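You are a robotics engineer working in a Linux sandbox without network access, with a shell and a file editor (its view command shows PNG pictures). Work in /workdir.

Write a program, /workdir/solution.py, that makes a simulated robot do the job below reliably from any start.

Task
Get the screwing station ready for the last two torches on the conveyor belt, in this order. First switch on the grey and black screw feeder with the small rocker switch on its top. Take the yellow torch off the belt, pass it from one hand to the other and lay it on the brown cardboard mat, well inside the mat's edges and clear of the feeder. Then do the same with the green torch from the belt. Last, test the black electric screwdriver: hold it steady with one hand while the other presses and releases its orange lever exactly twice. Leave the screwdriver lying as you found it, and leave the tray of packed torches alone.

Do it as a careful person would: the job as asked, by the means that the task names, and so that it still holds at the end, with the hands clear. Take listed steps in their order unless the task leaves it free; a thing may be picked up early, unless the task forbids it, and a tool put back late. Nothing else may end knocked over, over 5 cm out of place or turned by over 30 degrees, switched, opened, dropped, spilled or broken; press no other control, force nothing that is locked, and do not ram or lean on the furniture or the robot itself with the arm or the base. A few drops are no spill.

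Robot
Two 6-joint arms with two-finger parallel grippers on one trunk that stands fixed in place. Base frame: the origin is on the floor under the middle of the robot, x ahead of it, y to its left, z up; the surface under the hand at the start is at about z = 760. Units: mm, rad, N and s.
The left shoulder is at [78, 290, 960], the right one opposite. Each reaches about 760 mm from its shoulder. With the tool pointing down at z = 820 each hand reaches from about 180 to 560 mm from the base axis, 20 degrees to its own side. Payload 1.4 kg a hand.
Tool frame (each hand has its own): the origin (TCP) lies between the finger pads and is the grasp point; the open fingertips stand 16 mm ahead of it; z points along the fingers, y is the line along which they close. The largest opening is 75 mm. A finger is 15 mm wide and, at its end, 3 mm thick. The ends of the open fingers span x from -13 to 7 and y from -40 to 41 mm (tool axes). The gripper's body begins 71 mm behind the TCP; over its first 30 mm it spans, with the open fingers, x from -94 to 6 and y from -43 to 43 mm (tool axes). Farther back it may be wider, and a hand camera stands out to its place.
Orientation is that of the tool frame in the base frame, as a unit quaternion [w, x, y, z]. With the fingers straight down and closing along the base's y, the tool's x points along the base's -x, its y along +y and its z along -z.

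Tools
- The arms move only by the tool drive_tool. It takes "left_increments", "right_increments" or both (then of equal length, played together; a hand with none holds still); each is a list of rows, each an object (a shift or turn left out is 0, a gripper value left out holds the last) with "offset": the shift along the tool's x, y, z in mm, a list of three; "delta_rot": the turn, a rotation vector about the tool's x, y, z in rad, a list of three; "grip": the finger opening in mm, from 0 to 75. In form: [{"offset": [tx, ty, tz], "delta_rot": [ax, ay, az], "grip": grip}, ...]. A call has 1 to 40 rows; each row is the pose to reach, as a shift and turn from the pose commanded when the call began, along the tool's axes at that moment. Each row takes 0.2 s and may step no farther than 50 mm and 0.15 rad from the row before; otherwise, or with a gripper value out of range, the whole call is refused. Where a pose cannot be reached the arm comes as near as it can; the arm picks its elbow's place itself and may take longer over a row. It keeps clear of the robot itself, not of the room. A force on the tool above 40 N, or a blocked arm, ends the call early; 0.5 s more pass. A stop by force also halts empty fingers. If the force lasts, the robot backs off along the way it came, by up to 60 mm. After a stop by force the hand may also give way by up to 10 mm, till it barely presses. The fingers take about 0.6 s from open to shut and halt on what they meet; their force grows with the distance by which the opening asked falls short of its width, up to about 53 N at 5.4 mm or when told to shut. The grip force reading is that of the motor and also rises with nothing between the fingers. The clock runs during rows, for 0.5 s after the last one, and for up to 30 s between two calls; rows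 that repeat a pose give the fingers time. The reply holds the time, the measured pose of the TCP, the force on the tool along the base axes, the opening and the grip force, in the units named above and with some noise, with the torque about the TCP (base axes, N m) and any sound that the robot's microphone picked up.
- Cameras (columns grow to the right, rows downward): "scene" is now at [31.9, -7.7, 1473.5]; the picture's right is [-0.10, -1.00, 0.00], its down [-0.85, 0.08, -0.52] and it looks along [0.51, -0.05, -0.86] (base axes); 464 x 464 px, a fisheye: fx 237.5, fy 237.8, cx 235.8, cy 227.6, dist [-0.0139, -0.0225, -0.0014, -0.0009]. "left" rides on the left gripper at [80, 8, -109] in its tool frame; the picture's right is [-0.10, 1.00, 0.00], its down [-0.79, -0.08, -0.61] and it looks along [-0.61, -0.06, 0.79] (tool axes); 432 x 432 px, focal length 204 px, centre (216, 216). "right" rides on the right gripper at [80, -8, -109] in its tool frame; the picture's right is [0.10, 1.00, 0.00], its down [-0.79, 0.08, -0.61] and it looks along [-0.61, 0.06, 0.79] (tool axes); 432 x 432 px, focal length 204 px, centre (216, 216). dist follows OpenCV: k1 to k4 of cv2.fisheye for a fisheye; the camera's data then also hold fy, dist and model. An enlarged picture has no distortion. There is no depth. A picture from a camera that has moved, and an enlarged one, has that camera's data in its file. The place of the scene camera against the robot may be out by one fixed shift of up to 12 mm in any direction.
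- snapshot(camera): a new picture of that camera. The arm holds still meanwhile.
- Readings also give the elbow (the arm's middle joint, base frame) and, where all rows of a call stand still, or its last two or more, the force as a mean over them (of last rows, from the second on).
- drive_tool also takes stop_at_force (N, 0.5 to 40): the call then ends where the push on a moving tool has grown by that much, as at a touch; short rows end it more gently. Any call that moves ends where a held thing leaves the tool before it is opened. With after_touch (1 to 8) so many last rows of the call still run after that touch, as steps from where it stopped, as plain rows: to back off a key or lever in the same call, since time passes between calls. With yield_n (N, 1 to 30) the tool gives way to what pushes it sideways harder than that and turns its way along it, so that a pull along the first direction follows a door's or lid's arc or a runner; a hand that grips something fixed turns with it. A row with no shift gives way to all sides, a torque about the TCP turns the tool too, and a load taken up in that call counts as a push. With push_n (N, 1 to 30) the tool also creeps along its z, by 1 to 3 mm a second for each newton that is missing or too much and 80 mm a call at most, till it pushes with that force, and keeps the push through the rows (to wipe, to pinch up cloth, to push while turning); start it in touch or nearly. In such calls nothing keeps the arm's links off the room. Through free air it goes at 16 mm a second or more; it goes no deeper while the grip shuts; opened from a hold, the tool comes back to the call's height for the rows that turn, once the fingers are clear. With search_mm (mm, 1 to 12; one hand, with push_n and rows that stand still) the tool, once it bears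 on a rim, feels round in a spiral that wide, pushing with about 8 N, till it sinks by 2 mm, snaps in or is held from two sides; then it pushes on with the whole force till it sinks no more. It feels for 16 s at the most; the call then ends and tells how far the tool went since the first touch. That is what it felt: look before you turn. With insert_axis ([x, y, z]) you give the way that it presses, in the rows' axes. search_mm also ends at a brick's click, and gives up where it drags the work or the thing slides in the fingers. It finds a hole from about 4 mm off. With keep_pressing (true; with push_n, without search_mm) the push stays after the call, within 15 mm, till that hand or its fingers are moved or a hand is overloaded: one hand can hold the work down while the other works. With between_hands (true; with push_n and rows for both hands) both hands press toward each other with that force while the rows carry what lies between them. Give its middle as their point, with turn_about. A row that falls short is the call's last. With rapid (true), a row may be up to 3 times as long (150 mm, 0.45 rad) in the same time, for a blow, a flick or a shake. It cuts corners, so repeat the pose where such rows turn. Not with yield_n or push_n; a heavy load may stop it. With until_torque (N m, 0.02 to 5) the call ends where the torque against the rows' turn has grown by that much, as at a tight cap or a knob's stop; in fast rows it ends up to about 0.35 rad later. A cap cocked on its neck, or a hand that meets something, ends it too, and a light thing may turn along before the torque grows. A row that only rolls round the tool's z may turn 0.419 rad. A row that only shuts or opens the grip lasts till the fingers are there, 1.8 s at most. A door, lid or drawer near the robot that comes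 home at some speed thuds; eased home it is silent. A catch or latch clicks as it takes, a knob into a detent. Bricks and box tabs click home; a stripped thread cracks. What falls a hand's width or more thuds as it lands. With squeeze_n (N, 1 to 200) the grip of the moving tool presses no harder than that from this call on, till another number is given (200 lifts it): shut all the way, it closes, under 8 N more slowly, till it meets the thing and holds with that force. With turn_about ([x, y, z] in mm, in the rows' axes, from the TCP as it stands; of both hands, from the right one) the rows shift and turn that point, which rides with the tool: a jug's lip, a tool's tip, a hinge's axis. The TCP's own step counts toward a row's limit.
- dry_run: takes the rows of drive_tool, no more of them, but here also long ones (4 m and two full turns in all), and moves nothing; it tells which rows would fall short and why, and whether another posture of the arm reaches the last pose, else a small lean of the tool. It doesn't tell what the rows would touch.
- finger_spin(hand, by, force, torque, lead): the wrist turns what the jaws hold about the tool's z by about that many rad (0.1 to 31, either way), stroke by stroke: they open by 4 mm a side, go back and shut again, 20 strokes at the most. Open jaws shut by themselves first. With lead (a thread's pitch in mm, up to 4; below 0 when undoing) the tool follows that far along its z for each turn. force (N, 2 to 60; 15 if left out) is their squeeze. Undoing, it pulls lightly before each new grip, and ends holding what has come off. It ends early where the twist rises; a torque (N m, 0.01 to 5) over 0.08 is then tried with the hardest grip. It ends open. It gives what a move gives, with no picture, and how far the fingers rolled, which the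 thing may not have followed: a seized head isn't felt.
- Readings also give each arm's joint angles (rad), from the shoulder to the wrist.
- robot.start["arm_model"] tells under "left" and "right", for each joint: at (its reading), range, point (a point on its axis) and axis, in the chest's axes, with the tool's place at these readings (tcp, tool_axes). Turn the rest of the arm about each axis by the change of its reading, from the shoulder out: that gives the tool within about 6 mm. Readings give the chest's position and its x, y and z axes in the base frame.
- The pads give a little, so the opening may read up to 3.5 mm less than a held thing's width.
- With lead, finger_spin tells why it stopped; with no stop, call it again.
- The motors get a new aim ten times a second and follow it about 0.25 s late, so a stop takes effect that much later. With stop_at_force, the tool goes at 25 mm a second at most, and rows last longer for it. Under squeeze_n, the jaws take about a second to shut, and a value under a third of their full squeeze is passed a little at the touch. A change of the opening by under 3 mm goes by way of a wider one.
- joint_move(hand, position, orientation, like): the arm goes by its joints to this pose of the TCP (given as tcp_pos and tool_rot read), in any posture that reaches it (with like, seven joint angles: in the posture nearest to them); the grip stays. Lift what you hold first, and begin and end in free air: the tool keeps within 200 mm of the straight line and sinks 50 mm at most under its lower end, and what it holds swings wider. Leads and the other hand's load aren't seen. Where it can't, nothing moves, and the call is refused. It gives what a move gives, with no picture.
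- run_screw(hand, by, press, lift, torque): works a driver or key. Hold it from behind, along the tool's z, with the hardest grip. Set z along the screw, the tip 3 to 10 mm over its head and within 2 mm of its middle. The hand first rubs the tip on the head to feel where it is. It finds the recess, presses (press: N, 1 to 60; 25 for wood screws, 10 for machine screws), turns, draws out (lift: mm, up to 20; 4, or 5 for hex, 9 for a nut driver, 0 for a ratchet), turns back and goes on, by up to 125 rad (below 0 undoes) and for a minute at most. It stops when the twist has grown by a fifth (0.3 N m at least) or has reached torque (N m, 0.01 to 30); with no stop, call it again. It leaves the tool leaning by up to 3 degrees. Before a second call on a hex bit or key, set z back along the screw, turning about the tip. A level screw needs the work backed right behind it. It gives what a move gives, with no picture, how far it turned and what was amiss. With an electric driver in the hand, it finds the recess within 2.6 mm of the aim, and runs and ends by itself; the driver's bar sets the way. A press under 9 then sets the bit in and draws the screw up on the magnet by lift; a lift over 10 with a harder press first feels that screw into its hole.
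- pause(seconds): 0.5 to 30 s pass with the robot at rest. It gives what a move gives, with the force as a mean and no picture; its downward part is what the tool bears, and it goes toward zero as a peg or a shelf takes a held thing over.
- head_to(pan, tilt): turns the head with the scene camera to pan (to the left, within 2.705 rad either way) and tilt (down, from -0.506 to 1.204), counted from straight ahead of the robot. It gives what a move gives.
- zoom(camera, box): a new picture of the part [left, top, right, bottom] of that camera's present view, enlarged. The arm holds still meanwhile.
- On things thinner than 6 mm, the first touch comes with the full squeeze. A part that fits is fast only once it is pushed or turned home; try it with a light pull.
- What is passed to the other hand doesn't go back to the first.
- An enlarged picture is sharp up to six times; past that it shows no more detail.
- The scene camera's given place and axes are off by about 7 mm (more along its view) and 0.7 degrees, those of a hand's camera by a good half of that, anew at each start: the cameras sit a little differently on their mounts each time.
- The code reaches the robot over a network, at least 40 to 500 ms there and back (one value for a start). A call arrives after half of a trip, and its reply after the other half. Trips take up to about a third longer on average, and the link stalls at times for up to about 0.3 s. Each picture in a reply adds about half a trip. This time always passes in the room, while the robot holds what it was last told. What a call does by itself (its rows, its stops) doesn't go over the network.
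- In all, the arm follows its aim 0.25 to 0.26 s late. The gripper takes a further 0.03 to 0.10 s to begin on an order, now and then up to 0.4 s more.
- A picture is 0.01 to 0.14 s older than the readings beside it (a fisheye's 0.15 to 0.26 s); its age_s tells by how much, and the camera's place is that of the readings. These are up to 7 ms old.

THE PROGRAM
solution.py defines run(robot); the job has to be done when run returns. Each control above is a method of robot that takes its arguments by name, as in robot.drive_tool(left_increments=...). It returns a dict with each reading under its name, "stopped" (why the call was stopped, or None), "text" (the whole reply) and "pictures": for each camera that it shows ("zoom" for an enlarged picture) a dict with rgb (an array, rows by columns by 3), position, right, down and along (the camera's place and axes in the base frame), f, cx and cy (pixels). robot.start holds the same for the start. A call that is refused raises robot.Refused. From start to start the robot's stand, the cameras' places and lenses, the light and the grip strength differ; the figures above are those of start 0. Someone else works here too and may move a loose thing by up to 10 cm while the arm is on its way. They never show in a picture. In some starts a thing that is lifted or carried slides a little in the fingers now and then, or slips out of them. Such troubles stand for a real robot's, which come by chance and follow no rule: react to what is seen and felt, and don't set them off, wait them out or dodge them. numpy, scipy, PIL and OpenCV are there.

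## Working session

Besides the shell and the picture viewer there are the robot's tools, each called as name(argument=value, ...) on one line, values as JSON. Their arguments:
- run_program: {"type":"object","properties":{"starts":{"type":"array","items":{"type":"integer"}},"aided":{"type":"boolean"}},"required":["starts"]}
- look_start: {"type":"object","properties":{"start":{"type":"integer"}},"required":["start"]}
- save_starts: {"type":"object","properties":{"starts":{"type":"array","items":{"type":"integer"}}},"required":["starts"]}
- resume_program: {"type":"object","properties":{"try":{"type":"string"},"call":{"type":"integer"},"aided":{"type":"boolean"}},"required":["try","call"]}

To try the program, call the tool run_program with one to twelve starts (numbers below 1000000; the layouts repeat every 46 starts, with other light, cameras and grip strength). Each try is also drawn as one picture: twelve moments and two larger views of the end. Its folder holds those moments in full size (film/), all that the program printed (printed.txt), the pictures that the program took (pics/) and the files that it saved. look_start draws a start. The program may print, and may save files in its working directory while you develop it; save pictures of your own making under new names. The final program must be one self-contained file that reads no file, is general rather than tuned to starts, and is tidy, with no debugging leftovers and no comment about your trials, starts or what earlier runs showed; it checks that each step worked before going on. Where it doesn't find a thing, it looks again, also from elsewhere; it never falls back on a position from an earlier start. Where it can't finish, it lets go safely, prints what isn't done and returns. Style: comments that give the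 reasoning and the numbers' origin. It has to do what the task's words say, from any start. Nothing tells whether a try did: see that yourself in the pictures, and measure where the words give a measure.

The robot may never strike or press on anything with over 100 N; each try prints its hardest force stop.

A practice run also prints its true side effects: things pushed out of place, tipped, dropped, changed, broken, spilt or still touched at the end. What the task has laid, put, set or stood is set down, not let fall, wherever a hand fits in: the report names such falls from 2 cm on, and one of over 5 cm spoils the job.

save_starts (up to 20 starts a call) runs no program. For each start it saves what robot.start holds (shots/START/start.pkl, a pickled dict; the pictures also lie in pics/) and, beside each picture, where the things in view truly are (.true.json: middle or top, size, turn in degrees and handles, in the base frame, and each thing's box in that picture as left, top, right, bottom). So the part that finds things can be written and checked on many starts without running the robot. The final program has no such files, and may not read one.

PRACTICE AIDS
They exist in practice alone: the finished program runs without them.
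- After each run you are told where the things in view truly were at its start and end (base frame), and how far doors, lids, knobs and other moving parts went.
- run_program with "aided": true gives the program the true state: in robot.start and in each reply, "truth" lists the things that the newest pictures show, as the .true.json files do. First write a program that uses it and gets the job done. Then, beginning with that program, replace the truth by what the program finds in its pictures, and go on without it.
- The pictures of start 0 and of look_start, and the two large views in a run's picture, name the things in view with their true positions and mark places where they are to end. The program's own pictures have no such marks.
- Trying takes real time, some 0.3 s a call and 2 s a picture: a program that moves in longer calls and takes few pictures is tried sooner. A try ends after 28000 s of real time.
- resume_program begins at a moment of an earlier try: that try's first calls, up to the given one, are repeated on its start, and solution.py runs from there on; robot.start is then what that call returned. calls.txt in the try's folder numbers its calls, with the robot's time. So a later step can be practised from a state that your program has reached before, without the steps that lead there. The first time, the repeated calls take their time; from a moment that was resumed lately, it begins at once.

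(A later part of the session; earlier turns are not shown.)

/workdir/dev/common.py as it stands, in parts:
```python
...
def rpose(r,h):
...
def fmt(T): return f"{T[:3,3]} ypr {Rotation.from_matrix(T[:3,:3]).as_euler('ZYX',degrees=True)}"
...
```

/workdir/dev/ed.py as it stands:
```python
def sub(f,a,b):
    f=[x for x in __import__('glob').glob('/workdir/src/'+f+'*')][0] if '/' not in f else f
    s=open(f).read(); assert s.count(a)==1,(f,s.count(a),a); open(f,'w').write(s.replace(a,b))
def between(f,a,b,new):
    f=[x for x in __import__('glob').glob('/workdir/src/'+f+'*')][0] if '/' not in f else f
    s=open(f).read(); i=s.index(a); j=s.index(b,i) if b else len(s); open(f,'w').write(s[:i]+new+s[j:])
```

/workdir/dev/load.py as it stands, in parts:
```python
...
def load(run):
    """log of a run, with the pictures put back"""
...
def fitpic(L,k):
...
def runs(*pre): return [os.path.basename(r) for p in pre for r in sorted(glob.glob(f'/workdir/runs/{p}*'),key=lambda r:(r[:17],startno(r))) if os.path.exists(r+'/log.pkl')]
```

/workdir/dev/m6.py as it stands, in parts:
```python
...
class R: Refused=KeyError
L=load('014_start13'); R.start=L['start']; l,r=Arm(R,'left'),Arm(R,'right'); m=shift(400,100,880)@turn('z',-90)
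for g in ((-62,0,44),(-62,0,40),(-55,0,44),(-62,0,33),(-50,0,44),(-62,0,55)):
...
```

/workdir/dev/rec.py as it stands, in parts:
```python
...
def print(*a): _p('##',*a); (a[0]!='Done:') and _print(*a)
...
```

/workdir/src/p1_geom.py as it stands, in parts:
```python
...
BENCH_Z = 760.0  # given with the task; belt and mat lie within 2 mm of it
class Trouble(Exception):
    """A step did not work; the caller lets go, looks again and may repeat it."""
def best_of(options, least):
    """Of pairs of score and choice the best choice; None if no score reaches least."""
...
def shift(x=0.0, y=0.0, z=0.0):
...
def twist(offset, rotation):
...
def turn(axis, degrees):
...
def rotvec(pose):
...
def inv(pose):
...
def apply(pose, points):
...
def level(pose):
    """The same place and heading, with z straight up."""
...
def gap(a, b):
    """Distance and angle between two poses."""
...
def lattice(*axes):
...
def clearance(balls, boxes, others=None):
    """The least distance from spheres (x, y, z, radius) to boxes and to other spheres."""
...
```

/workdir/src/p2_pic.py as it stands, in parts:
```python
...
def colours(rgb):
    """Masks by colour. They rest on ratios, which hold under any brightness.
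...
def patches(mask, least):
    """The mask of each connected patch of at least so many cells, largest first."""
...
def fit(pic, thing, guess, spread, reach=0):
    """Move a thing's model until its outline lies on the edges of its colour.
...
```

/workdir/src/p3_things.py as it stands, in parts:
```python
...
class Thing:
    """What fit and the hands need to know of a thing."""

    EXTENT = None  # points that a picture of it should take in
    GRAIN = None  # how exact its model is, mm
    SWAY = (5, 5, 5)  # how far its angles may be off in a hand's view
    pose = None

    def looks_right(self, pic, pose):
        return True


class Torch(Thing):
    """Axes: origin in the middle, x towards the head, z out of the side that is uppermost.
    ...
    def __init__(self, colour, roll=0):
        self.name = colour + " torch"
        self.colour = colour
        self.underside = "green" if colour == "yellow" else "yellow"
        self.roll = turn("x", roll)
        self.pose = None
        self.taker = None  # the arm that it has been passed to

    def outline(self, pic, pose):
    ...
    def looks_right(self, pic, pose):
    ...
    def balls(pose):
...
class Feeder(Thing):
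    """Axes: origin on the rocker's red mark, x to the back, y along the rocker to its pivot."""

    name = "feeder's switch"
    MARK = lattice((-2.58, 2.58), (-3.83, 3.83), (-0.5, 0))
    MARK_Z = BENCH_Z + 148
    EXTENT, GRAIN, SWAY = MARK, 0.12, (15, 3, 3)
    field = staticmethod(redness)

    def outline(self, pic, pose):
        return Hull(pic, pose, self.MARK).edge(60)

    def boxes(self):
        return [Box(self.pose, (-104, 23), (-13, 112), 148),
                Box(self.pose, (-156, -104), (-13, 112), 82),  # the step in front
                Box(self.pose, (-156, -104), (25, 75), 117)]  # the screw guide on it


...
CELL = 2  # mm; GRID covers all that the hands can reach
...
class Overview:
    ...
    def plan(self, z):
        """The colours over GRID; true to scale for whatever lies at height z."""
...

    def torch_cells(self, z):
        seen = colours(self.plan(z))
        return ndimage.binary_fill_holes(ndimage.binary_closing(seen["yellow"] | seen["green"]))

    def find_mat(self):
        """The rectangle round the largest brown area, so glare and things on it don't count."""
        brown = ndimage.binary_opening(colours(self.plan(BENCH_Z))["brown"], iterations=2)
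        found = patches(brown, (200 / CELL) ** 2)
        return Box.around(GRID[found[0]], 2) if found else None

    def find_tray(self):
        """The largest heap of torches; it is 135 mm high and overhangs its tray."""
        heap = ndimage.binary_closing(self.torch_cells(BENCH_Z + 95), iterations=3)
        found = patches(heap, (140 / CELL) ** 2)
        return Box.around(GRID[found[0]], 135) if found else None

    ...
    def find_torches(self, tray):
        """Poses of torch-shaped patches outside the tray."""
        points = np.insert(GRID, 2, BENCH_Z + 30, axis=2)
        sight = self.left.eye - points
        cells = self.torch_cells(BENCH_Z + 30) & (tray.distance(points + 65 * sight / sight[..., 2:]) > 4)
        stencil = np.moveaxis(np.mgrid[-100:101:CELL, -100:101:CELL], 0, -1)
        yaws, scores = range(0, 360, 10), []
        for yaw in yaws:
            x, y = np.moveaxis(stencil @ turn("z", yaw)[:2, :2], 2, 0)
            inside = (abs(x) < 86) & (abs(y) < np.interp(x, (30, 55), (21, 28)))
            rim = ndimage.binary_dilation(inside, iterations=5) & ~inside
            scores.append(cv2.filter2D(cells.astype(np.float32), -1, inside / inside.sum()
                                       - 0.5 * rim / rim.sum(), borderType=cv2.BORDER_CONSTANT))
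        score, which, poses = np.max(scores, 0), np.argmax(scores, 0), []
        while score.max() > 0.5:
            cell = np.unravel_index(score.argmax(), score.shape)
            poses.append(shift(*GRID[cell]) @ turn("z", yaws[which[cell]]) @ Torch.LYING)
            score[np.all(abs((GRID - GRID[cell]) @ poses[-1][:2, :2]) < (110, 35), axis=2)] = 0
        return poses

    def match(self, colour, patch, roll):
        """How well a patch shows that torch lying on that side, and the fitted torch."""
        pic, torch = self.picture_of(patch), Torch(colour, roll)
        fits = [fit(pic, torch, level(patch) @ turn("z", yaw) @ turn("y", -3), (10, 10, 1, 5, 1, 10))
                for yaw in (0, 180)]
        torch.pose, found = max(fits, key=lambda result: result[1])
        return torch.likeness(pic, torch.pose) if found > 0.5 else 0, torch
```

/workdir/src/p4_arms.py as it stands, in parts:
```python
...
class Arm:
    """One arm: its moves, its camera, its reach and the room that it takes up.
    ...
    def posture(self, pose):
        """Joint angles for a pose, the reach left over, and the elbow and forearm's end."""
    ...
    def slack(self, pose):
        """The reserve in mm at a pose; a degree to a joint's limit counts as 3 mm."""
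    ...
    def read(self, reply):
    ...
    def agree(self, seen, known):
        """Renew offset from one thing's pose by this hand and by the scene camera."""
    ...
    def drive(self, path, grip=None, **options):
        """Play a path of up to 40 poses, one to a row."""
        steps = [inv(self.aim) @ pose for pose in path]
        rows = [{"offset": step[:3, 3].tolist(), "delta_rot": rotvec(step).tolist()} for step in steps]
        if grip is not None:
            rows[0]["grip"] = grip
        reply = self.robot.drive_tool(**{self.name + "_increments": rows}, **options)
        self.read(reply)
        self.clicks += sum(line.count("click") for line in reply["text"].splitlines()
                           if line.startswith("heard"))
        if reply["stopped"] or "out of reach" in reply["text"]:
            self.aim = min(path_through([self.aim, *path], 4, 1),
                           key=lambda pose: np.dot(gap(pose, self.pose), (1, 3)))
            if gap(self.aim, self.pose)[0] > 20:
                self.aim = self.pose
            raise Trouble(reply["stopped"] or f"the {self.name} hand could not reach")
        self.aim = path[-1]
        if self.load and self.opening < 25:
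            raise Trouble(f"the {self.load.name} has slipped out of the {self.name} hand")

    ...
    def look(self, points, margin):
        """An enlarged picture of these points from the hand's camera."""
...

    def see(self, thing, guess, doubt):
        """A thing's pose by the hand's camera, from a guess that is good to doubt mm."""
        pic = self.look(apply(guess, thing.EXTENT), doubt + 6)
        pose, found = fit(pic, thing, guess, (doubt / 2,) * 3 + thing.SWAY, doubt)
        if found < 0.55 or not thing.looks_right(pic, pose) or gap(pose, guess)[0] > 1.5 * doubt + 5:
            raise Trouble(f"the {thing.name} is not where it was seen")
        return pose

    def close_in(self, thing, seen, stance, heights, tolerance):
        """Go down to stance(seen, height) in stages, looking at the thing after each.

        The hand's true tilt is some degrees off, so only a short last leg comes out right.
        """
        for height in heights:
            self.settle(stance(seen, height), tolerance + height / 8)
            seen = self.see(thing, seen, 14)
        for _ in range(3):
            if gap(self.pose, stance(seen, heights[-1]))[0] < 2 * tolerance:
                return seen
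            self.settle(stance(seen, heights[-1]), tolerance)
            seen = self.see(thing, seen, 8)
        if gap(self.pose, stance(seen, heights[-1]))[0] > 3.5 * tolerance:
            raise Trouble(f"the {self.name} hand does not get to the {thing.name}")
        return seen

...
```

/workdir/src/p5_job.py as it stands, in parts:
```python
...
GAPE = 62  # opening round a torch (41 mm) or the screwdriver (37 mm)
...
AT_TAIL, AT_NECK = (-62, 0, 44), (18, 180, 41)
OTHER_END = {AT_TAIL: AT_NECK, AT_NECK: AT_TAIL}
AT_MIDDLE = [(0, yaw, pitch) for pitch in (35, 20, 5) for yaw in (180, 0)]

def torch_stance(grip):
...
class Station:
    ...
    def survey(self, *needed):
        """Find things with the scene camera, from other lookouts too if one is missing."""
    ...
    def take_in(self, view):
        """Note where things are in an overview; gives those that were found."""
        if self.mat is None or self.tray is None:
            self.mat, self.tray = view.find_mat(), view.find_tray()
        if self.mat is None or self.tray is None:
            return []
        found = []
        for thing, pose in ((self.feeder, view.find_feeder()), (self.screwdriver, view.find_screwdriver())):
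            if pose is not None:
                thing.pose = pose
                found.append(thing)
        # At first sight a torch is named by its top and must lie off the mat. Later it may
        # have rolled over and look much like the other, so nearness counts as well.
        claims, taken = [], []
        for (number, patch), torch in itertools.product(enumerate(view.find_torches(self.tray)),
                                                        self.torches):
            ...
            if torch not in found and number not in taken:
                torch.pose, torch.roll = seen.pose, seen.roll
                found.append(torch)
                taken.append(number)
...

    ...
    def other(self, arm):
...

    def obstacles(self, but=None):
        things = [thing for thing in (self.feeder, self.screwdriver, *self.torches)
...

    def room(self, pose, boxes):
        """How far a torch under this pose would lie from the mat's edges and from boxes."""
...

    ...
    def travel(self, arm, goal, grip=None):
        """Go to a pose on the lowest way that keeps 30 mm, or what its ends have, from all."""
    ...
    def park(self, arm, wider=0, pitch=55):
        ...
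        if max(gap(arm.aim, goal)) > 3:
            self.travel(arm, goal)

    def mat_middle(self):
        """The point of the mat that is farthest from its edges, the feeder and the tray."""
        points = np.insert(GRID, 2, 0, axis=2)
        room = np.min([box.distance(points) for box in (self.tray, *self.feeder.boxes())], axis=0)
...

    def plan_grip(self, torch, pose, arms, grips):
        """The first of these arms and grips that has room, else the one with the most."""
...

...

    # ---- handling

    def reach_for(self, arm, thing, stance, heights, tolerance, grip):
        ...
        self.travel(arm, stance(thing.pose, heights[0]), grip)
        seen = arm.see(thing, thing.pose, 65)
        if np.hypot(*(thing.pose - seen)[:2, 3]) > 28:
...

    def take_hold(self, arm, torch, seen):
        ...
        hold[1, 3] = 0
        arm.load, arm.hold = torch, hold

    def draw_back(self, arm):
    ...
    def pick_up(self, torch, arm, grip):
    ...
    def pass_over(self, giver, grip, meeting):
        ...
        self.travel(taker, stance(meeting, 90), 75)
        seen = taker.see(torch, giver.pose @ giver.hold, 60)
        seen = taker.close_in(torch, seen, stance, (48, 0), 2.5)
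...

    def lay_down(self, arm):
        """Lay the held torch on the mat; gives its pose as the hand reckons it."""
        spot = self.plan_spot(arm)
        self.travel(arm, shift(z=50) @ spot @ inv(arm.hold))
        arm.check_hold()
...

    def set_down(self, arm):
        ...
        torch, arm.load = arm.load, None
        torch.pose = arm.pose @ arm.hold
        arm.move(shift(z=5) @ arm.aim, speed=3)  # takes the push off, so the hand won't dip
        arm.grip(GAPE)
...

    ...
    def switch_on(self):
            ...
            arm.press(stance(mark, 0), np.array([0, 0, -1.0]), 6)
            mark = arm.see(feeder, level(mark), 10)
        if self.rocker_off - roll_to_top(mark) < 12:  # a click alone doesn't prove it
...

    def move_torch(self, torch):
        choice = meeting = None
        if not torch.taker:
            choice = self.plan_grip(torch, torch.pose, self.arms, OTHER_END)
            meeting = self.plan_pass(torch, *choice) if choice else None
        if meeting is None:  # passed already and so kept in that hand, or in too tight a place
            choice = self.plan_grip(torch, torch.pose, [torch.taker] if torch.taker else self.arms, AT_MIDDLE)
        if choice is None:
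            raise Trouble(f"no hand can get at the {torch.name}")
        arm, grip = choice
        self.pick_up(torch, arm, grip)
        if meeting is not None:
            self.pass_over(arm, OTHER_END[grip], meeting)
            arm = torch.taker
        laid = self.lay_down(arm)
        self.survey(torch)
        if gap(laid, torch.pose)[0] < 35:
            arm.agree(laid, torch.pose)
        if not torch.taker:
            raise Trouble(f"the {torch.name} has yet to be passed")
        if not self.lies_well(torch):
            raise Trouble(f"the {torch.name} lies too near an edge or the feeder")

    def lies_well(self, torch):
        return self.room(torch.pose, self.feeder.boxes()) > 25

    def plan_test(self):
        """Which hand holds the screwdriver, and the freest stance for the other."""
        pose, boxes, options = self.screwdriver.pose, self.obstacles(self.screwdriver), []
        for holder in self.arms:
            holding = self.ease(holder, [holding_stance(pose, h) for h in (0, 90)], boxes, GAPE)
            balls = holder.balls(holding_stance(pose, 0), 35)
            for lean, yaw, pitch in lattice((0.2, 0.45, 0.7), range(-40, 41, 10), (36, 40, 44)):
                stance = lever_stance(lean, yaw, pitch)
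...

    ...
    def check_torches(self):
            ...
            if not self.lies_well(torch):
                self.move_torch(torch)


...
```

View /tmp/a.png

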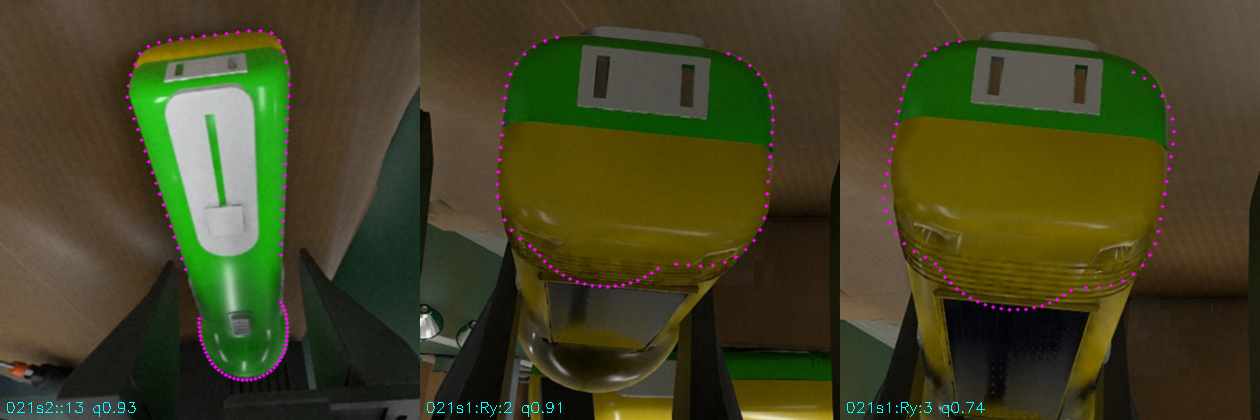

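```bash
cd /workdir && cat > dev/q2.py <<'E'
from load import *
S={}
for run in runs(*sys.argv[1:]):
    if run in('014_start13',): continue
    L=load(run)
    for k,F in enumerate(L['fits']):
        if not F['reach'] or F['reach']==10: continue
        d=inv(F['guess'])@F['pose']; T=inv(F['pose'])@F['tool']
        h='first' if F['reach']>30 else 'high' if T[2,3]>75 else 'mid' if T[2,3]>30 else 'low'
        S.setdefault((F['arm'][0],F['name'][0].replace('y','t').replace('g','t'),h),[]).append([*d[:3,3],*np.degrees(rotvec(d)),F['q']])
for k in sorted(S):
    A=np.array(S[k]); print(k,len(A),'mean',A[:,:6].mean(0),'max',abs(A[:,:6]).max(0),'q',np.percentile(A[:,6],[0,10,50]).round(2).tolist())
E
python3 dev/q2.py 014 016 017
```

```text
('l', 's', 'first') 18 mean [ 2.3 -8.2  3.2  2.5  0.7 -0.7] max [12.4 24.9 29.3  5.2  4.3  3.2] q [0.96, 0.97, 0.97]
('l', 's', 'low') 33 mean [-1.5  2.1  0.1  3.1  0.5 -0.3] max [6.6 5.6 2.8 7.3 1.5 1.3] q [0.65, 0.68, 0.79]
('l', 's', 'mid') 18 mean [ 0.  -0.1 -0.7  0.  -0.2 -0.1] max [2.5 3.5 3.2 0.6 0.4 0.7] q [0.81, 0.83, 0.86]
('l', 't', 'first') 38 mean [-3.4 -3.1  2.8  0.5  1.5 -0.5] max [25.8 21.6 23.5  7.6  6.   3.6] q [0.88, 0.94, 0.95]
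('l', 't', 'low') 46 mean [ 1.2  0.6 -0.9  0.  -0.7  0.1] max [5.5 6.6 3.1 0.8 1.1 0.4] q [0.89, 0.93, 0.96]
('l', 't', 'mid') 38 mean [ 2.   0.6 -1.6  0.7 -0.6  0.1] max [5.4 6.1 4.5 2.2 1.4 0.4] q [0.94, 0.94, 0.97]
('r', 'f', 'first') 21 mean [ -7.8   5.7   2.4 -11.5  -0.7   0.1] max [43.2 20.3 11.6 15.   2.6  2.8] q [0.98, 1.0, 1.0]
('r', 'f', 'low') 41 mean [ 0.3 -0.3 -0.3  0.   0.  -0.1] max [1.4 3.7 2.1 1.2 0.8 0.6] q [1.0, 1.0, 1.0]
('r', 'f', 'mid') 21 mean [ 0.7 -0.3 -1.5 -0.2 -0.1 -0.4] max [3.9 3.  4.4 1.5 1.7 1.9] q [1.0, 1.0, 1.0]
('r', 's', 'first') 18 mean [-3.3 -0.5  2.1  2.4 -0.7 -0.9] max [14.7 20.5  7.1  4.2  3.7  4.5] q [0.96, 0.99, 1.0]
('r', 's', 'mid') 72 mean [ 0.4  0.4 -0.3  0.7 -0.1 -0. ] max [4.7 3.1 6.7 5.5 1.8 0.9] q [0.96, 0.98, 0.99]
('r', 't', 'first') 38 mean [-0.7 -7.1  3.9 -0.5  0.7  0.5] max [16.5 25.3 34.3  5.3  6.9  5.1] q [0.69, 0.83, 0.89]
('r', 't', 'low') 43 mean [ 0.9  0.  -1.7 -0.5 -1.2 -0.1] max [5.4 5.5 5.7 3.1 3.8 2.8] q [0.8, 0.9, 0.94]
('r', 't', 'mid') 38 mean [ 1.6  0.1  1.5 -0.4  0.7 -0.1] max [4.7 3.  4.7 2.1 4.6 0.9] q [0.74, 0.79, 0.87]
```

```bash
cd /workdir && python3 dev/v.py 3 420 021s1::21 021s1::22 021s1::25; cat > dev/r2.py <<'E'
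from load import *
L=load('021_start1')
for sw in (5,2.5,1.5):
    g=L['fits'][21]['pose']
    for k in (22,23,24):
        F,pic,th=fitpic(L,k); p,q=fit(pic,th,g,(7,7,7,sw,sw,sw),14); print(sw,k,'%.2f'%q,fmt(p)); g=p
E
python3 dev/r2.py
```

```text
021s1::21 d [-10.3  14.1  22.5] ypr [ 4.8 -5.1  0.1] tcp in thing [-84.5  -9.2  76.5] ypr [ 176.1   38.2 -177.8]
021s1::22 d [-2.9 -1.9 -7.6] ypr [0.4 7.2 0.1] tcp in thing [-80.8   2.   52.5] ypr [ 179.5   51.2 -179.8]
021s1::25 d [ 1.1 -0.   4.9] ypr [ 1.2 -9.2  2.7] tcp in thing [-64.8   2.2   6.9] ypr [-177.1   33.1 -174.5]
5 22 0.67 [288.1  58.5 849. ] ypr [71.2  3.   0. ]
5 23 0.91 [287.9  56.6 835.7] ypr [70.6  8.7  0.5]
5 24 0.90 [295.2  63.6 821.6] ypr [69.1 13.7 -0.4]
2.5 22 0.85 [288.3  58.2 857.8] ypr [70.9 -4.9  0.8]
2.5 23 0.86 [286.4  57.3 850.9] ypr [71.8 -2.8  0.9]
2.5 24 0.94 [291.6  65.6 847.9] ypr [72.1 -6.2  1.5]
1.5 22 0.85 [288.4  58.  857.6] ypr [70.8 -4.7  0.5]
1.5 23 0.84 [286.4  57.3 851. ] ypr [71.8 -2.9  0.6]
1.5 24 0.92 [291.6  65.4 847.5] ypr [72.1 -5.8  1.3]
```

View /tmp/a.png

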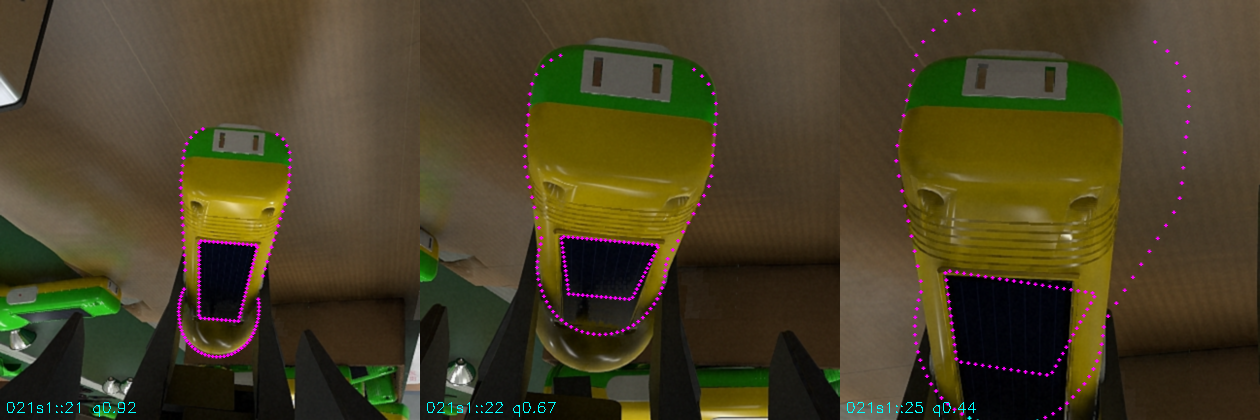

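```bash
cd /workdir && cat > dev/r3.py <<'E'
from load import *
np.set_printoptions(precision=2)
L=load('021_start34'); print(np.array(L['start']['arm_model']['left']['range']).T)
class R: start=L['start']
a=Arm(R,'left'); print(a.limits)
for i in (96,98,100,104,108,110,111):
    n,k,r=L['log'][i]
    if n=='drive_tool': a.read(r); print(i,np.array(r['left_joint angles']),a.posture(a.pose)[0],'%.0f'%a.slack(a.pose),fmt(a.pose))
E
python3 dev/r3.py; cat dev/tr.py
```

```text
[[-2.58 -1.54  0.    0.03 -1.54  0.03 -2.06]
 [ 3.02  2.06  0.    3.05  1.54  3.11  2.06]]
[[-3.02 -3.11 -0.21 -1.3  -1.54 -2.06]
 [ 2.58  0.49  2.81  1.78  1.54  2.06]]
96 [ 1.03  0.31  0.    2.45 -0.36  2.42  0.67] [-1.03 -1.26  2.21 -0.12 -0.85 -0.67] 104 [337.9  45.3 832.7] ypr [178.18  60.91 178.27]
98 [0.93 0.32 0.   2.26 0.03 2.19 0.75] [-0.93 -1.25  2.02  0.27 -0.62 -0.75] 136 [339.   45.3 824. ] ypr [178.83  45.42 178.39]
100 [ 0.93  0.38  0.    2.28 -0.04  2.19  0.75] [-0.93 -1.19  2.04  0.2  -0.62 -0.75] 134 [339.2  44.1 803.8] ypr [178.78  45.16 178.25]
104 [ 0.93  0.42  0.    2.29 -0.12  2.19  0.75] [-0.93 -1.15  2.05  0.12 -0.62 -0.75] 132 [343.5  40.  793.7] ypr [-179.83   46.41  179.83]
108 [ 0.93  0.46  0.    2.29 -0.21  2.21  0.75] [-0.93 -1.11  2.05  0.03 -0.64 -0.75] 131 [350.9  35.5 787.5] ypr [-177.68   48.49 -178.2 ]
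110 [ 0.93  0.46  0.    2.29 -0.21  2.21  0.75] [-0.93 -1.11  2.05  0.03 -0.64 -0.75] 131 [351.1  35.4 787.6] ypr [-177.84   48.5  -178.27]
111 [ 0.93  0.46  0.    2.29 -0.21  2.22  0.75] [-0.93 -1.11  2.05  0.03 -0.64 -0.75] 132 [351.3  34.6 788.8] ypr [-177.76   48.65 -178.11]
from load import *
run,h,a,b=sys.argv[1].replace('s','_start'),sys.argv[2],int(sys.argv[3]),int(sys.argv[4])
L=pickle.load(open(f'/workdir/runs/{run}/log.pkl','rb')); aim=rpose(L['start'],h)
for i,(n,k,r) in enumerate(L['log'],1):
    rows=k.get(h+'_increments')
    if rows: aim=aim@twist(rows[-1]['offset'],rows[-1]['delta_rot'])
    if a<=i<=b and n=='drive_tool': print(i,'aim',aim[:3,3],'at',np.array(r[h+'_tcp_pos']),'F',np.array(r[h+'_wrist_force']),'CLICK'*('click' in r['text']))
```

```bash
cd /workdir && cat > dev/r3.py <<'E'
from load import *
L=load('021_start34'); h='left'; aim=rpose(L['start'],h)
for i,(n,k,r) in enumerate(L['log'],1):
    rows=k.get(h+'_increments')
    if rows:
        aim=aim@twist(rows[-1]['offset'],rows[-1]['delta_rot'])
        if i in(1,58,59,96,97,98,99) or 107<i<120 or 143<i<152: print(i,len(rows),fmt(aim),'|',fmt(rpose(r,h)),r[h+'_opening'])
print(L['log'][111][1], L['log'][111][2]['text'][:300])
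E
python3 dev/r3.py; grep -l "out of reach" runs/*/dbg.txt
```

```text
1 14 [ 440.  370. 1020.] ypr [180.  55. 180.] | [ 439.1  369.2 1022.6] ypr [179.9  55.2 179.8] 75.0
58 8 [ 340.5  227.3 1019.8] ypr [ 92.7  32.9 177.9] | [ 340.3  228.  1016.9] ypr [ 93.   32.4 178.3] 0.0
59 15 [ 433.7  372.8 1020. ] ypr [180.  55. 180.] | [ 433.4  371.2 1023.8] ypr [179.3  55.4 179.6] 0.0
96 40 [340.5  43.7 866.9] ypr [179.8  62.  179.3] | [337.8  45.2 864.1] ypr [178.   60.9 178.1] 40.3
97 3 [340.5  43.7 835.8] ypr [179.8  62.  179.3] | [337.9  45.3 832.7] ypr [178.2  60.9 178.3] 40.3
99 6 [343.2  42.2 826.2] ypr [179.9  46.  179.1] | [339.   45.3 824. ] ypr [178.8  45.4 178.4] 40.3
108 3 [343.2  42.2 776.2] ypr [179.9  46.  179.1] | [350.   36.  788.7] ypr [-177.9   48.3 -178.4] 40.3
109 3 [343.2  42.2 772.2] ypr [179.9  46.  179.1] | [350.9  35.5 787.5] ypr [-177.7   48.5 -178.2] 40.3
110 3 [343.2  42.2 768.2] ypr [179.9  46.  179.1] | [351.   35.4 787.3] ypr [-177.8   48.5 -178.3] 40.3
111 3 [343.2  42.2 773.2] ypr [179.9  46.  179.1] | [351.1  35.4 787.6] ypr [-177.8   48.5 -178.3] 40.3
112 1 [343.2  42.2 773.2] ypr [179.9  46.  179.1] | [351.3  34.6 788.8] ypr [-177.8   48.6 -178.1] 62.3
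114 8 [343.2  42.2 853.2] ypr [179.9  46.  179.1] | [339.   47.9 847.9] ypr [-178.4   48.1 -179.1] 62.3
115 15 [ 433.7  372.8 1020. ] ypr [180.  55. 180.] | [ 420.2  380.6 1012.2] ypr [-177.1   58.  -177.1] 62.3
118 14 [367.7  45.9 883. ] ypr [-179.6   38.6 -175.8] | [363.4  51.5 884.6] ypr [-177.7   41.3 -173. ] 62.3
144 2 [391.4  63.7 786.2] ypr [-179.7   39.9  179.6] | [391.6  63.4 792.3] ypr [-177.4   42.9 -177.1] 62.4
145 8 [391.4  63.7 866.2] ypr [-179.7   39.9  179.6] | [385.   70.1 860.3] ypr [-178.4   42.1 -178.4] 62.4
146 14 [ 439.6  369.1 1020. ] ypr [180.  55. 180.] | [ 425.7  376.1 1012.1] ypr [-176.6   57.8 -176.7] 62.4
151 10 [498.3 223.4 879.5] ypr [-172.9   47.1 -171.5] | [494.4 229.9 884.4] ypr [-170.1   49.9 -168. ] 62.4
{'left_increments': [{'offset': [0.0, 0.0, 0.0], 'delta_rot': [-1.3708505182625782e-18, 3.512047467194994e-17, 1.0221200295754627e-20], 'grip': 62}], 'squeeze_n': 200} t: 165.4
left_tcp_pos: [351.3, 34.6, 788.8]
left_tool_rot: [0.412, -0.011, 0.911, -0.007]
left_wrist_force: [-0.2, -1.0, 0.3]
left_mean force: [0.49, -0.64, 0.71]
left_moment: [0.04, 0.03, 0.04]
left_opening: 62.3
left_gripper_force: 0.0
left_joint angles: [0.934, 0.463, 0.0, 2.29, -0.208, 2.218, 0.
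runs/014_start11/dbg.txt
runs/014_start21/dbg.txt
runs/021_start34/dbg.txt
```

```bash
cd /workdir && cat > dev/r3.py <<'E'
from load import *
O=[]
for run in runs('014','017','021_start0','021_start1'):
  L=pickle.load(open(f'/workdir/runs/{run}/log.pkl','rb'))
  for h in('left','right'):
    aim=rpose(L['start'],h); prev=L['start']
    for i,(n,k,r) in enumerate(L['log'],1):
        rows=k.get(h+'_increments')
        if rows:
            aim=aim@twist(rows[-1]['offset'],rows[-1]['delta_rot'])
            if len(rows)==1: O.append((round(gap(aim,rpose(prev,h))[1],1),run,h,i,rows[0]['grip'],(rpose(prev,h)-aim)[:3,3],(rpose(r,h)-aim)[:3,3],(rpose(L['log'][i][2],h)-aim)[:3,3],prev[h+'_wrist_force']))
        if h+'_tcp_pos' in r: prev=r
O.sort(key=lambda o:-o[0])
for o in O[:14]: print(*o)
print(np.percentile([o[0] for o in O],[50,75,90,97]))
E
python3 dev/r3.py; grep -h lower runs/017_start2[6-9]/dbg.txt | cut -c1-200
```

```text
 82 104.2 lower 809.0/1 805.7/0 801.1/1 797.5/2 795.7/2 795.4/5 795.3/6 torch [352.3  72.2 790.2][-179.3   -4.1   -0.2]
137 182.6 lower 816.2/0 811.8/0 806.7/1 804.8/0 800.8/0 798.4/2 798.2/4 797.9/5 torch [356.5 171.9 792.6][-164.5   -3.3    0.2]
 90 118.1 lower 812.7/0 808.3/0 805.3/1 800.6/1 796.3/1 792.5/1 792.6/1 792.2/4 791.5/7 torch [390.7  16.4 787.3][-179.6   -3.7    0.1]
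143 198.8 lower 816.1/1 813.9/1 808.3/-1 805.5/2 801.3/0 798.0/1 795.0/3 794.9/3 795.0/4 torch [405.6 122.8 789.9][-179.5   -3.5   -0.5]
 76 104.4 lower 814.0/1 812.1/1 807.7/2 803.7/-0 798.5/0 794.9/2 794.9/4 794.7/2 torch [446.5  89.  788.8][-164.7   -3.5    0.2]
125 183.5 lower 809.4/0 805.5/1 799.1/1 796.6/1 793.8/0 793.9/2 793.8/4 torch [422.1 175.3 790.4][-164.6   -3.5   -0.2]
 81 105.2 lower 808.5/0 805.8/1 801.5/2 797.3/2 792.7/1 792.6/2 792.4/4 792.3/6 torch [385.3  75.8 788.3][-179.7   -3.6   -0.4]
132 181.9 lower 809.6/1 806.1/0 801.4/0 798.9/0 795.7/2 795.5/3 795.4/5 torch [385.2 166.2 789.1][-179.8   -3.9   -0.5]Traceback (most recent call last):
  File "/workdir/dev/r3.py", line 11, in <module>
    if len(rows)==1: O.append((round(gap(aim,rpose(prev,h))[1],1),run,h,i,rows[0]['grip'],(rpose(prev,h)-aim)[:3,3],(rpose(r,h)-aim)[:3,3],(rpose(L['log'][i][2],h)-aim)[:3,3],prev[h+'_wrist_force']))
                                                                          ~~~~~~~^^^^^^^^
KeyError: 'grip'
```

```bash
cd /workdir && sed -i "s/if len(rows)==1: O/if len(rows)==1 and 'grip' in rows[0] and L['log'][i][0]=='drive_tool': O/" dev/r3.py && python3 dev/r3.py
```

```text
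5.2 021_start1 right 286 62 [ -9.7 -14.2 -16.7] [-3.1 -5.5 -9.8] [-2.8 -5.  -9.3] [-1.4, 1.1, -2.6]
2.7 021_start0 left 299 62 [10.4 -1.7  7.5] [ 8.  -1.4  6.1] [ 7.9 -1.4  6. ] [-0.7, 0.6, 2.7]
2.3 021_start0 right 276 62 [ -4.   -6.3 -13.2] [ -3.7  -4.9 -11.7] [ -3.6  -4.9 -11.6] [-0.1, 0.2, -2.8]
2.0 021_start1 left 308 62 [ 5.3 -3.4  7.4] [ 4.1 -2.2  6.6] [ 4.1 -2.1  6.5] [-2.1, 0.7, 4.3]
1.9 017_start33 left 65 62 [-2.6  3.  -4.2] [-1.4  1.5 -3.5] [-1.3  1.5 -3.5] [1.6, -0.6, -0.6]
1.8 017_start31 left 118 62 [-0.6  4.3 -2.5] [-1.3  2.9 -2. ] [-1.3  2.8 -2. ] [-1.8, -0.3, -1.5]
1.8 021_start1 left 284 0 [ 5.4 -4.3  8. ] [-0.6  0.7  6. ] [-0.5  0.8  6. ] [0.9, -0.1, 3.5]
1.7 014_start17 left 109 62 [-5.9  3.9 -4. ] [-5.5  3.6 -3.8] [-5.6  3.6 -3.7] [-2.0, 0.1, -0.5]
1.6 014_start20 left 112 62 [-2.4  3.9 -1.1] [-1.   2.2 -0.5] [-1.   2.2 -0.6] [0.9, -0.4, 0.4]
1.6 017_start28 left 109 62 [ 0.8  1.9 -0.3] [0.2 0.7 0.7] [0.2 0.7 0.7] [-0.5, -0.4, -0.3]
1.6 021_start0 left 243 62 [3.5 1.3 8.2] [ 1.3 -0.4  3.2] [ 1.3 -0.3  3.1] [0.0, -0.6, 6.9]
1.5 014_start15 left 113 62 [-0.3  5.1 -0.6] [1.4 3.3 0.2] [1.4 3.3 0.2] [-0.9, 0.3, -0.8]
1.5 014_start18 left 114 62 [-2.5  3.8 -1.4] [ 1.   2.2 -0.5] [ 1.   2.3 -0.6] [-1.1, 1.3, 0.0]
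1.4 014_start11 left 54 62 [-3.1  5.2 -1.9] [-1.8  2.8 -1.3] [-1.7  2.8 -1.3] [-0.3, 0.4, 1.2]
[0.6 0.8 1.2 1.7]
```

```bash
cd /workdir && python3 - <<'E'
import sys; sys.path.insert(0,'dev')
from ed import *
# --- things
sub('p3','''        self.taker = None  # the arm that it has been passed to
''','''        self.first_place = None  # where it lay on the belt
        self.taker = None  # the arm that it has been passed to
        self.set_down = False  # whether it last left a hand by being set down
''')
sub('p3','EXTENT, GRAIN, SWAY = MARK, 0.12, (15, 3, 3)','EXTENT, GRAIN, SWAY = MARK, 0.12, (24, 3, 3)')
sub('p3',"SWAY = (5, 5, 5)  # how far its angles may be off in a hand's view","SWAY = (5, 5, 5)  # how far its angles may be off at a hand's first look")
between('p3','    def torch_cells','    def find_mat','''    def torch_cells(self, z):
        seen = colours(self.plan(z))
        return ndimage.binary_closing(seen["yellow"] | seen["green"])

''')
sub('p3','''        heap = ndimage.binary_closing(self.torch_cells(BENCH_Z + 95), iterations=3)
        found = patches(heap, (140 / CELL) ** 2)''','''        heap = ndimage.binary_fill_holes(self.torch_cells(BENCH_Z + 95))
        found = patches(ndimage.binary_closing(heap, iterations=3), (140 / CELL) ** 2)''')
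sub('p3','''            rim = ndimage.binary_dilation(inside, iterations=5) & ~inside
''','''            rim = ndimage.binary_dilation(inside, iterations=5) & ~inside
            inside &= (x > 32) | (abs(y) > 12)  # not the strip with the panel or the plug
''')
sub('p3','while score.max() > 0.5:','while score.max() > 0.42:')
sub('p3','''        fits = [fit(pic, torch, level(patch) @ turn("z", yaw) @ turn("y", -3), (10, 10, 1, 5, 1, 10))
                for yaw in (0, 180)]''','''        guesses = [level(patch) @ turn("z", yaw) @ turn("y", -3) for yaw in (0, 180)]
        fits = [fit(pic, torch, guess, (10, 10, 1, 5, 1, 10)) for guess in guesses]''')
# --- arms
between('p4','    def see(self','    def close_in','''    def see(self, thing, guess, again=True):
        """A thing's pose by the hand's camera.

        Another camera's guess may be 65 mm off. Between two looks of this one the pose
        shifts by 7 mm at most; a wider search could only be led astray by shadows.
        """
        doubt, sway = (14, np.divide(thing.SWAY, 2)) if again else (65, thing.SWAY)
        pic = self.look(apply(guess, thing.EXTENT), doubt + 6)
        pose, found = fit(pic, thing, guess, (*[doubt / 2] * 3, *sway), doubt)
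        near = gap(pose, guess)[0] < 1.5 * doubt + 5
        if not (found > 0.55 and near and (again or thing.looks_right(pic, pose))):
            raise Trouble(f"the {thing.name} is not where it was seen")
        return pose

''')
sub('p4','self.see(thing, seen, 14)','self.see(thing, seen)'); sub('p4','self.see(thing, seen, 8)','self.see(thing, seen)')
sub('p5','arm.see(thing, thing.pose, 65)','arm.see(thing, thing.pose, again=False)')
sub('p5','taker.see(torch, giver.pose @ giver.hold, 60)','taker.see(torch, giver.pose @ giver.hold, again=False)')
sub('p5','arm.see(feeder, level(mark), 10)','arm.see(feeder, level(mark))')
sub('p4','''if reply["stopped"] or "out of reach" in reply["text"]:''','''if reply["stopped"] or (len(path) > 1 and "out of reach" in reply["text"]):''')
# --- job
sub('p5','''                torch.pose, torch.roll = seen.pose, seen.roll
''','''                if torch.pose is None:
                    torch.first_place = seen.pose[:2, 3]
                torch.pose, torch.roll = seen.pose, seen.roll
''')
between('p5','    def obstacles','    def room','''    def obstacles(self, *but):
        things = [thing for thing in (self.feeder, self.screwdriver, *self.torches)
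                  if thing.pose is not None and thing not in (*but, *(arm.load for arm in self.arms))]
        return [self.tray] * bool(self.tray) + [box for thing in things for box in thing.boxes()]

''')
sub('p5','''            self.travel(arm, goal)

    def mat_middle''','''            self.travel(arm, goal)
        if gap(arm.aim, arm.pose)[1] > 2.5:  # a free hand lags by 1 degree: a stop reset the aim
            arm.aim = arm.pose

    def mat_middle''')
between('p5','    def plan_grip','    # ---- handling','''    def plan_grip(self, pose, boxes, arms, grips, least=3):
        """The first of these arms and grips that has 12 mm of room, else the one with most."""
        options = []
        for grip, arm in itertools.product(grips, arms):
            poses = [torch_stance(grip)(pose, height) for height in (0, 45, 100)]
            options.append((min(12, self.ease(arm, poses, boxes, GAPE)), (arm, grip)))
        return best_of(options, least)

    def plan_pass(self, torch, giver, grip):
        """Where to hold the torch out: with room for both hands, low, and over free mat."""
        boxes, middle = self.obstacles(torch), self.mat_middle()
        stances = {giver: torch_stance(grip), self.other(giver): torch_stance(OTHER_END[grip])}

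        def meeting(x, y, height, yaw, pitch, roll):
            return (shift(*(middle + (x, y)), BENCH_Z + height) @ turn("z", giver.side * (yaw - 90))
                    @ turn("y", pitch) @ turn("x", giver.side * roll) @ turn("z", grip[1]))

        def reserve(pose):
            solid = [*boxes, self.BENCH]
            return min(clearance(Torch.balls(pose), solid),
                       *(self.ease(arm, [stance(pose, 0), stance(pose, 90)], solid, GAPE)
                         for arm, stance in stances.items()))

        def cost(values):
            pose = meeting(*values)
            return (np.abs(values) @ (0.02, 0.02, 0.15, 0, 0.25, 0.1)
                    - min(reserve(pose), 38) - 0.25 * min(self.room(pose, boxes), 30))

        bounds = [(-60, 100), (-100, 100), (70, 190), (-35, 25), (-15, 15), (0, 20)]
        best = differential_evolution(cost, bounds, maxiter=40, popsize=8, seed=0, polish=False).x
        return meeting(*best) if reserve(meeting(*best)) > 8 else None

    def laying_ease(self, arm, spot):
        tool = spot @ inv(arm.hold)
        return self.ease(arm, [tool, shift(z=50) @ tool], self.obstacles(), GAPE)

    def plan_return(self, arm):
        """Where on the belt a torch that has yet to be passed can be gripped anew."""
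        options = []
        for x, y, yaw in lattice((0, 30), (0, -40, 40, -80, 80), range(0, 360, 30)):
            spot = shift(*(arm.load.first_place + (x, y))) @ turn("z", yaw) @ Torch.LYING
            ease = self.laying_ease(arm, spot)
            if ease > 3 and self.plan_grip(spot, self.obstacles(), self.arms, OTHER_END, 12):
                options.append((min(ease, 25), spot))
        return best_of(options, 3)

    def plan_spot(self, arm):
        """Where to lay the torch: as far from edges and other things as the hand allows."""
        torch, boxes, middle, spots = arm.load, self.obstacles(), self.mat_middle(), {}
        neighbour = self.torches[torch is self.torches[0]]
        fixtures = self.obstacles(neighbour)
        for yaw, along, across in lattice(range(0, 360, 15), range(-45, 46, 15), range(-105, 106, 15)):
            spot = shift(*middle) @ turn("z", yaw) @ shift(along, across) @ Torch.LYING
            spacing = self.room(spot, boxes)
            ease = self.laying_ease(arm, spot) if spacing > 8 else 0
            if ease > 0:  # the other torch may lie 35 mm nearer than all else
                room = min(self.room(spot, fixtures), spacing + 35)
                spots[yaw, along, across] = room + min(ease, 22) + 3 * min(ease, 8), spot
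        options = list(spots.values())
        if not neighbour.taker and neighbour.pose is not None:
            # Leave a good spot 90 mm beside it, and room for the hand that fetches the next.
            choice = self.plan_grip(neighbour.pose, fixtures, self.arms, OTHER_END)
            fetcher, grip = choice or (arm, AT_TAIL)
            hand = fetcher.balls(torch_stance(grip)(neighbour.pose, 0), GAPE)
            options = [(min(score, spots.get((yaw, along, across + step), (0,))[0]) + 0.01 * score
                        + min(clearance(Torch.balls(spot), [], hand), 45), spot)
                       for (yaw, along, across), (score, spot) in spots.items() for step in (-90, 90)]
        return best_of(options, 0)

''')
sub('p5','''        arm.load, arm.hold = torch, hold
''','''        arm.load, arm.hold, torch.set_down = torch, hold, False
''')
sub('p5','''        """Lay the held torch on the mat; gives its pose as the hand reckons it."""
        spot = self.plan_spot(arm)
''','''        """Lay the held torch down; gives its pose as the hand reckons it."""
        spot = None if arm.load.taker else self.plan_return(arm)
        spot = self.plan_spot(arm) if spot is None else spot
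        if spot is None:
            raise Trouble("no room on the mat")
''')
sub('p5','''        torch.pose = arm.pose @ arm.hold
''','''        torch.pose, torch.set_down = arm.pose @ arm.hold, True
''')
between('p5','    def move_torch','    def plan_test','''    def move_torch(self, torch):
        """Pass a torch and lay it on the mat, going on from wherever a mishap has left it."""
        for _ in range(4):
            in_place = torch.taker and self.room(torch.pose, self.feeder.boxes()) > 25
            if in_place and torch.set_down:
                return
            boxes, choice, meeting = self.obstacles(torch), None, None
            if not torch.taker:
                choice = self.plan_grip(torch.pose, boxes, self.arms, OTHER_END)
                meeting = self.plan_pass(torch, *choice) if choice else None
            if meeting is None:
                # Passed already, and so left to that hand, or in too tight a place for a
                # leaning hand. If need be a finger may nudge the other torch, but nothing else.
                arms = [torch.taker] if torch.taker else self.arms
                choice = (self.plan_grip(torch.pose, boxes, arms, UPRIGHT)
                          or self.plan_grip(torch.pose, self.obstacles(*self.torches), arms, UPRIGHT))
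            if choice is None and in_place:
                print(f"The {torch.name} lies as it fell; no hand can get at it.")
                return
            if choice is None:
                raise Trouble(f"no hand can get at the {torch.name}")
            arm, grip = choice
            self.pick_up(torch, arm, grip)
            if meeting is not None:
                self.pass_over(arm, OTHER_END[grip], meeting)
                arm = torch.taker
            laid = self.lay_down(arm)
            self.survey(torch)
            if gap(laid, torch.pose)[0] < 35:
                arm.agree(laid, torch.pose)
        raise Trouble(f"the {torch.name} does not yet lie well")

''')
sub('p5','''            if not self.lies_well(torch):
                self.move_torch(torch)
''','''            self.move_torch(torch)
''')
sub('p5','AT_MIDDLE = [(0, yaw, pitch) for pitch in (35, 20, 5) for yaw in (180, 0)]','''UPRIGHT = [(along, yaw, pitch) for along in (0, -35, -62) for pitch in (35, 20, 5) for yaw in (0, 180)]''')
E
cat dev/t2.py; python3 dev/f2.py 021s2:61:477:47 021s0:164:540:197 | cut -c1-200
```

```text
from load import *
import time
class R: Refused=KeyError
for run in ['013_start10','013_start11','013_start12','013_start8','013_start9']:
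    L=load(run); R.start=L['start']; st=Station(R); st.take_in(views(L)[0][1]); M=st.mat_middle(); Z=shift(*-M); print(run)
    for t in st.torches:
        a,g=st.plan_grip(t,t.pose,st.arms,[AT_TAIL,AT_NECK]); B=st.obstacles(t)
        m=st.plan_pass(t,a,g); o=st.other(a); g2=OTHER_END[g]
        print(' ',t.name[0],a.name[0],'ease %.0f'%st.ease(a,[torch_stance(g)(t.pose,h) for h in(0,45,100)],B,GAPE),'pass',fmt(Z@m),'ease %.0f %.0f room %.0f'%(st.ease(a,[torch_stance(g)(m,h) for h in(0,90)],B,GAPE),st.ease(o,[torch_stance(g2)(m,h) for h in (0,90)],B,GAPE),st.room(m,B)),end='')
        t0=time.time(); o.load=t; o.hold=inv(torch_stance(g2)(np.eye(4),0)); t.taker=o; p=st.plan_spot(o); print('  spot',(Z@p)[:2,3],'%.0f'%heading(p[:3,0]),'edge %.0f room %.0f ease %.0f'%(st.room(p,st.feeder.boxes()),st.room(p,B),st.ease(o,[p@inv(o.hold)],B,GAPE))); o.load=None; t.pose=p
021s2:61:477:47 ['[600. 166. 783.] ypr [ 0. -3.  0.]', '[478.  48. 783.] ypr [-80.  -3.  -0.]', '[428. -10. 783.] ypr [ 0. -3.  0.]', '[714. 178. 783.] ypr [-170.   -3.    0.]', '[660. 110. 783.] ypr 
   0 0 q 0.69 like y 0.07 g 0.64 [477.4  47.  783.1] ypr [-84.4  -3.   -3.5]
   0 90 q 0.51 like y 0.38 g 0.56 [473.6  47.2 782.9] ypr [-83.   -2.9   1.7]
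   0 180 q 0.89 like y 1.00 g 0.07 [477.   47.1 783.1] ypr [-84.6  -2.8   0.5]
   0 270 q 0.78 like y 0.62 g 0.25 [478.   46.9 783.1] ypr [-85.2  -2.9  -0.8]
   180 0 q 0.50 like y 0.21 g 0.64 [476.3  47.  783.1] ypr [96.1 -2.8  3.4]
   180 90 q 0.56 like y 0.38 g 0.06 [477.3  49.9 783.1] ypr [104.9  -3.   -0.5]
   180 180 q 0.61 like y 0.57 g 0.14 [476.9  48.3 783.1] ypr [104.3  -3.   -0.6]
   180 270 q 0.51 like y 0.44 g 0.62 [473.6  47.3 783.1] ypr [93.7 -2.9  1.9]
   0 0 q 0.28 like y 0.26 g 0.68 [441.4  36.7 782.8] ypr [-50.7  -3.    0.7]
   0 90 q 0.26 like y 0.50 g 0.62 [451.1  39.7 783. ] ypr [-59.5  -3.    0.1]
   0 180 q 0.36 like y 0.50 g 0.06 [445.4  38.  782.8] ypr [-54.1  -3.   -0.3]
   0 270 q 0.30 like y 0.38 g 0.25 [454.   43.2 783. ] ypr [-62.9  -3.    0.2]
   180 0 q 0.22 like y 0.35 g 0.47 [442.6  33.7 783. ] ypr [134.1  -3.   -0.4]
   180 90 q 0.39 like y 0.19 g 0.19 [455.4  41.6 783.1] ypr [110.7  -3.    0.6]
   180 180 q 0.17 like y 0.19 g 0.12 [442.6  34.1 783.1] ypr [134.1  -3.    0.3]
   180 270 q 0.13 like y 0.31 g 0.50 [443.9  32.3 782.9] ypr [133.3  -3.   -0.4]
   0 0 q 0.30 like y 0.36 g 0.79 [504.7  43.5 782.9] ypr [-112.2   -3.    -0.8]
   0 90 q 0.24 like y 0.38 g 0.50 [514.   38.7 782.9] ypr [-120.5   -3.    -0.4]
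   0 180 q 0.41 like y 0.50 g 0.07 [504.6  44.  783. ] ypr [-111.6   -2.9   -1.2]
   0 270 q 0.39 like y 0.62 g 0.25 [504.4  43.8 783.1] ypr [-110.7   -2.8   -1.6]
   180 0 q 0.15 like y 0.31 g 0.38 [518.2  38.9 783.2] ypr [53.  -3.  -0.9]
   180 90 q 0.19 like y 0.38 g 0.06 [515.   35.9 782.9] ypr [51.5 -3.  -0.3]
   180 180 q 0.18 like y 0.33 g 0.06 [520.4  32.2 783. ] ypr [45.9 -3.   0.5]
   180 270 q 0.20 like y 0.19 g 0.38 [524.   36.7 783.3] ypr [50.2 -3.   0.8]
021s0:164:540:197 ['[428. 136. 783.] ypr [-150.   -3.    0.]', '[550. 198. 783.] ypr [-30.  -3.  -0.]', '[542. 162. 783.] ypr [ 0. -3.  0.]', '[566. 124. 783.] ypr [50. -3. -0.]', '[320.  88. 783.] yp
   0 0 q 0.77 like y 0.26 g 0.89 [545.2 198.2 782.5] ypr [-30.5  -3.    6.9]
   0 90 q 0.49 like y 0.19 g 0.50 [546.9 200.2 782.8] ypr [-30.2  -3.   -0.1]
   0 180 q 0.74 like y 0.71 g 0.07 [546.3 199.6 782.8] ypr [-29.7  -3.    0.3]
   0 270 q 0.75 like y 0.75 g 0.19 [546.9 200.2 782.8] ypr [-30.1  -3.   -0.3]
   180 0 q 0.52 like y 0.26 g 0.63 [544.4 199.7 783.2] ypr [158.8  -2.4  -6.5]
   180 90 q 0.73 like y 0.56 g 0.12 [546.  202.  783.3] ypr [157.2  -2.6  -1.7]
   180 180 q 0.66 like y 0.44 g 0.12 [545.7 202.  783.3] ypr [157.   -2.6  -3.3]
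   180 270 q 0.53 like y 0.12 g 0.31 [546.1 202.1 783.3] ypr [157.5  -2.6  -1.5]
   0 0 q 0.47 like y 0.47 g 0.68 [533.9 164.7 782.4] ypr [ 1.6 -2.9 -2.1]
   0 90 q 0.36 like y 0.40 g 0.47 [535.4 165.  782.6] ypr [-0.5 -2.9  0.1]
   0 180 q 0.54 like y 0.47 g 0.21 [535.4 161.9 782.6] ypr [ 2.5 -2.7 -0.6]
   0 270 q 0.57 like y 0.47 g 0.40 [535.  163.4 782.6] ypr [ 1.5 -2.8 -1.7]
   180 0 q 0.31 like y 0.58 g 0.37 [537.4 160.8 783.3] ypr [-179.3   -3.     2.2]
   180 90 q 0.37 like y 0.40 g 0.33 [545.5 162.7 782.9] ypr [-174.9   -2.7   -0.1]
   180 180 q 0.45 like y 0.37 g 0.32 [536.  156.4 783.3] ypr [-178.4   -3.2    0.1]
   180 270 q 0.33 like y 0.33 g 0.53 [540.8 154.9 783.1] ypr [-179.5   -3.     0.4]
```

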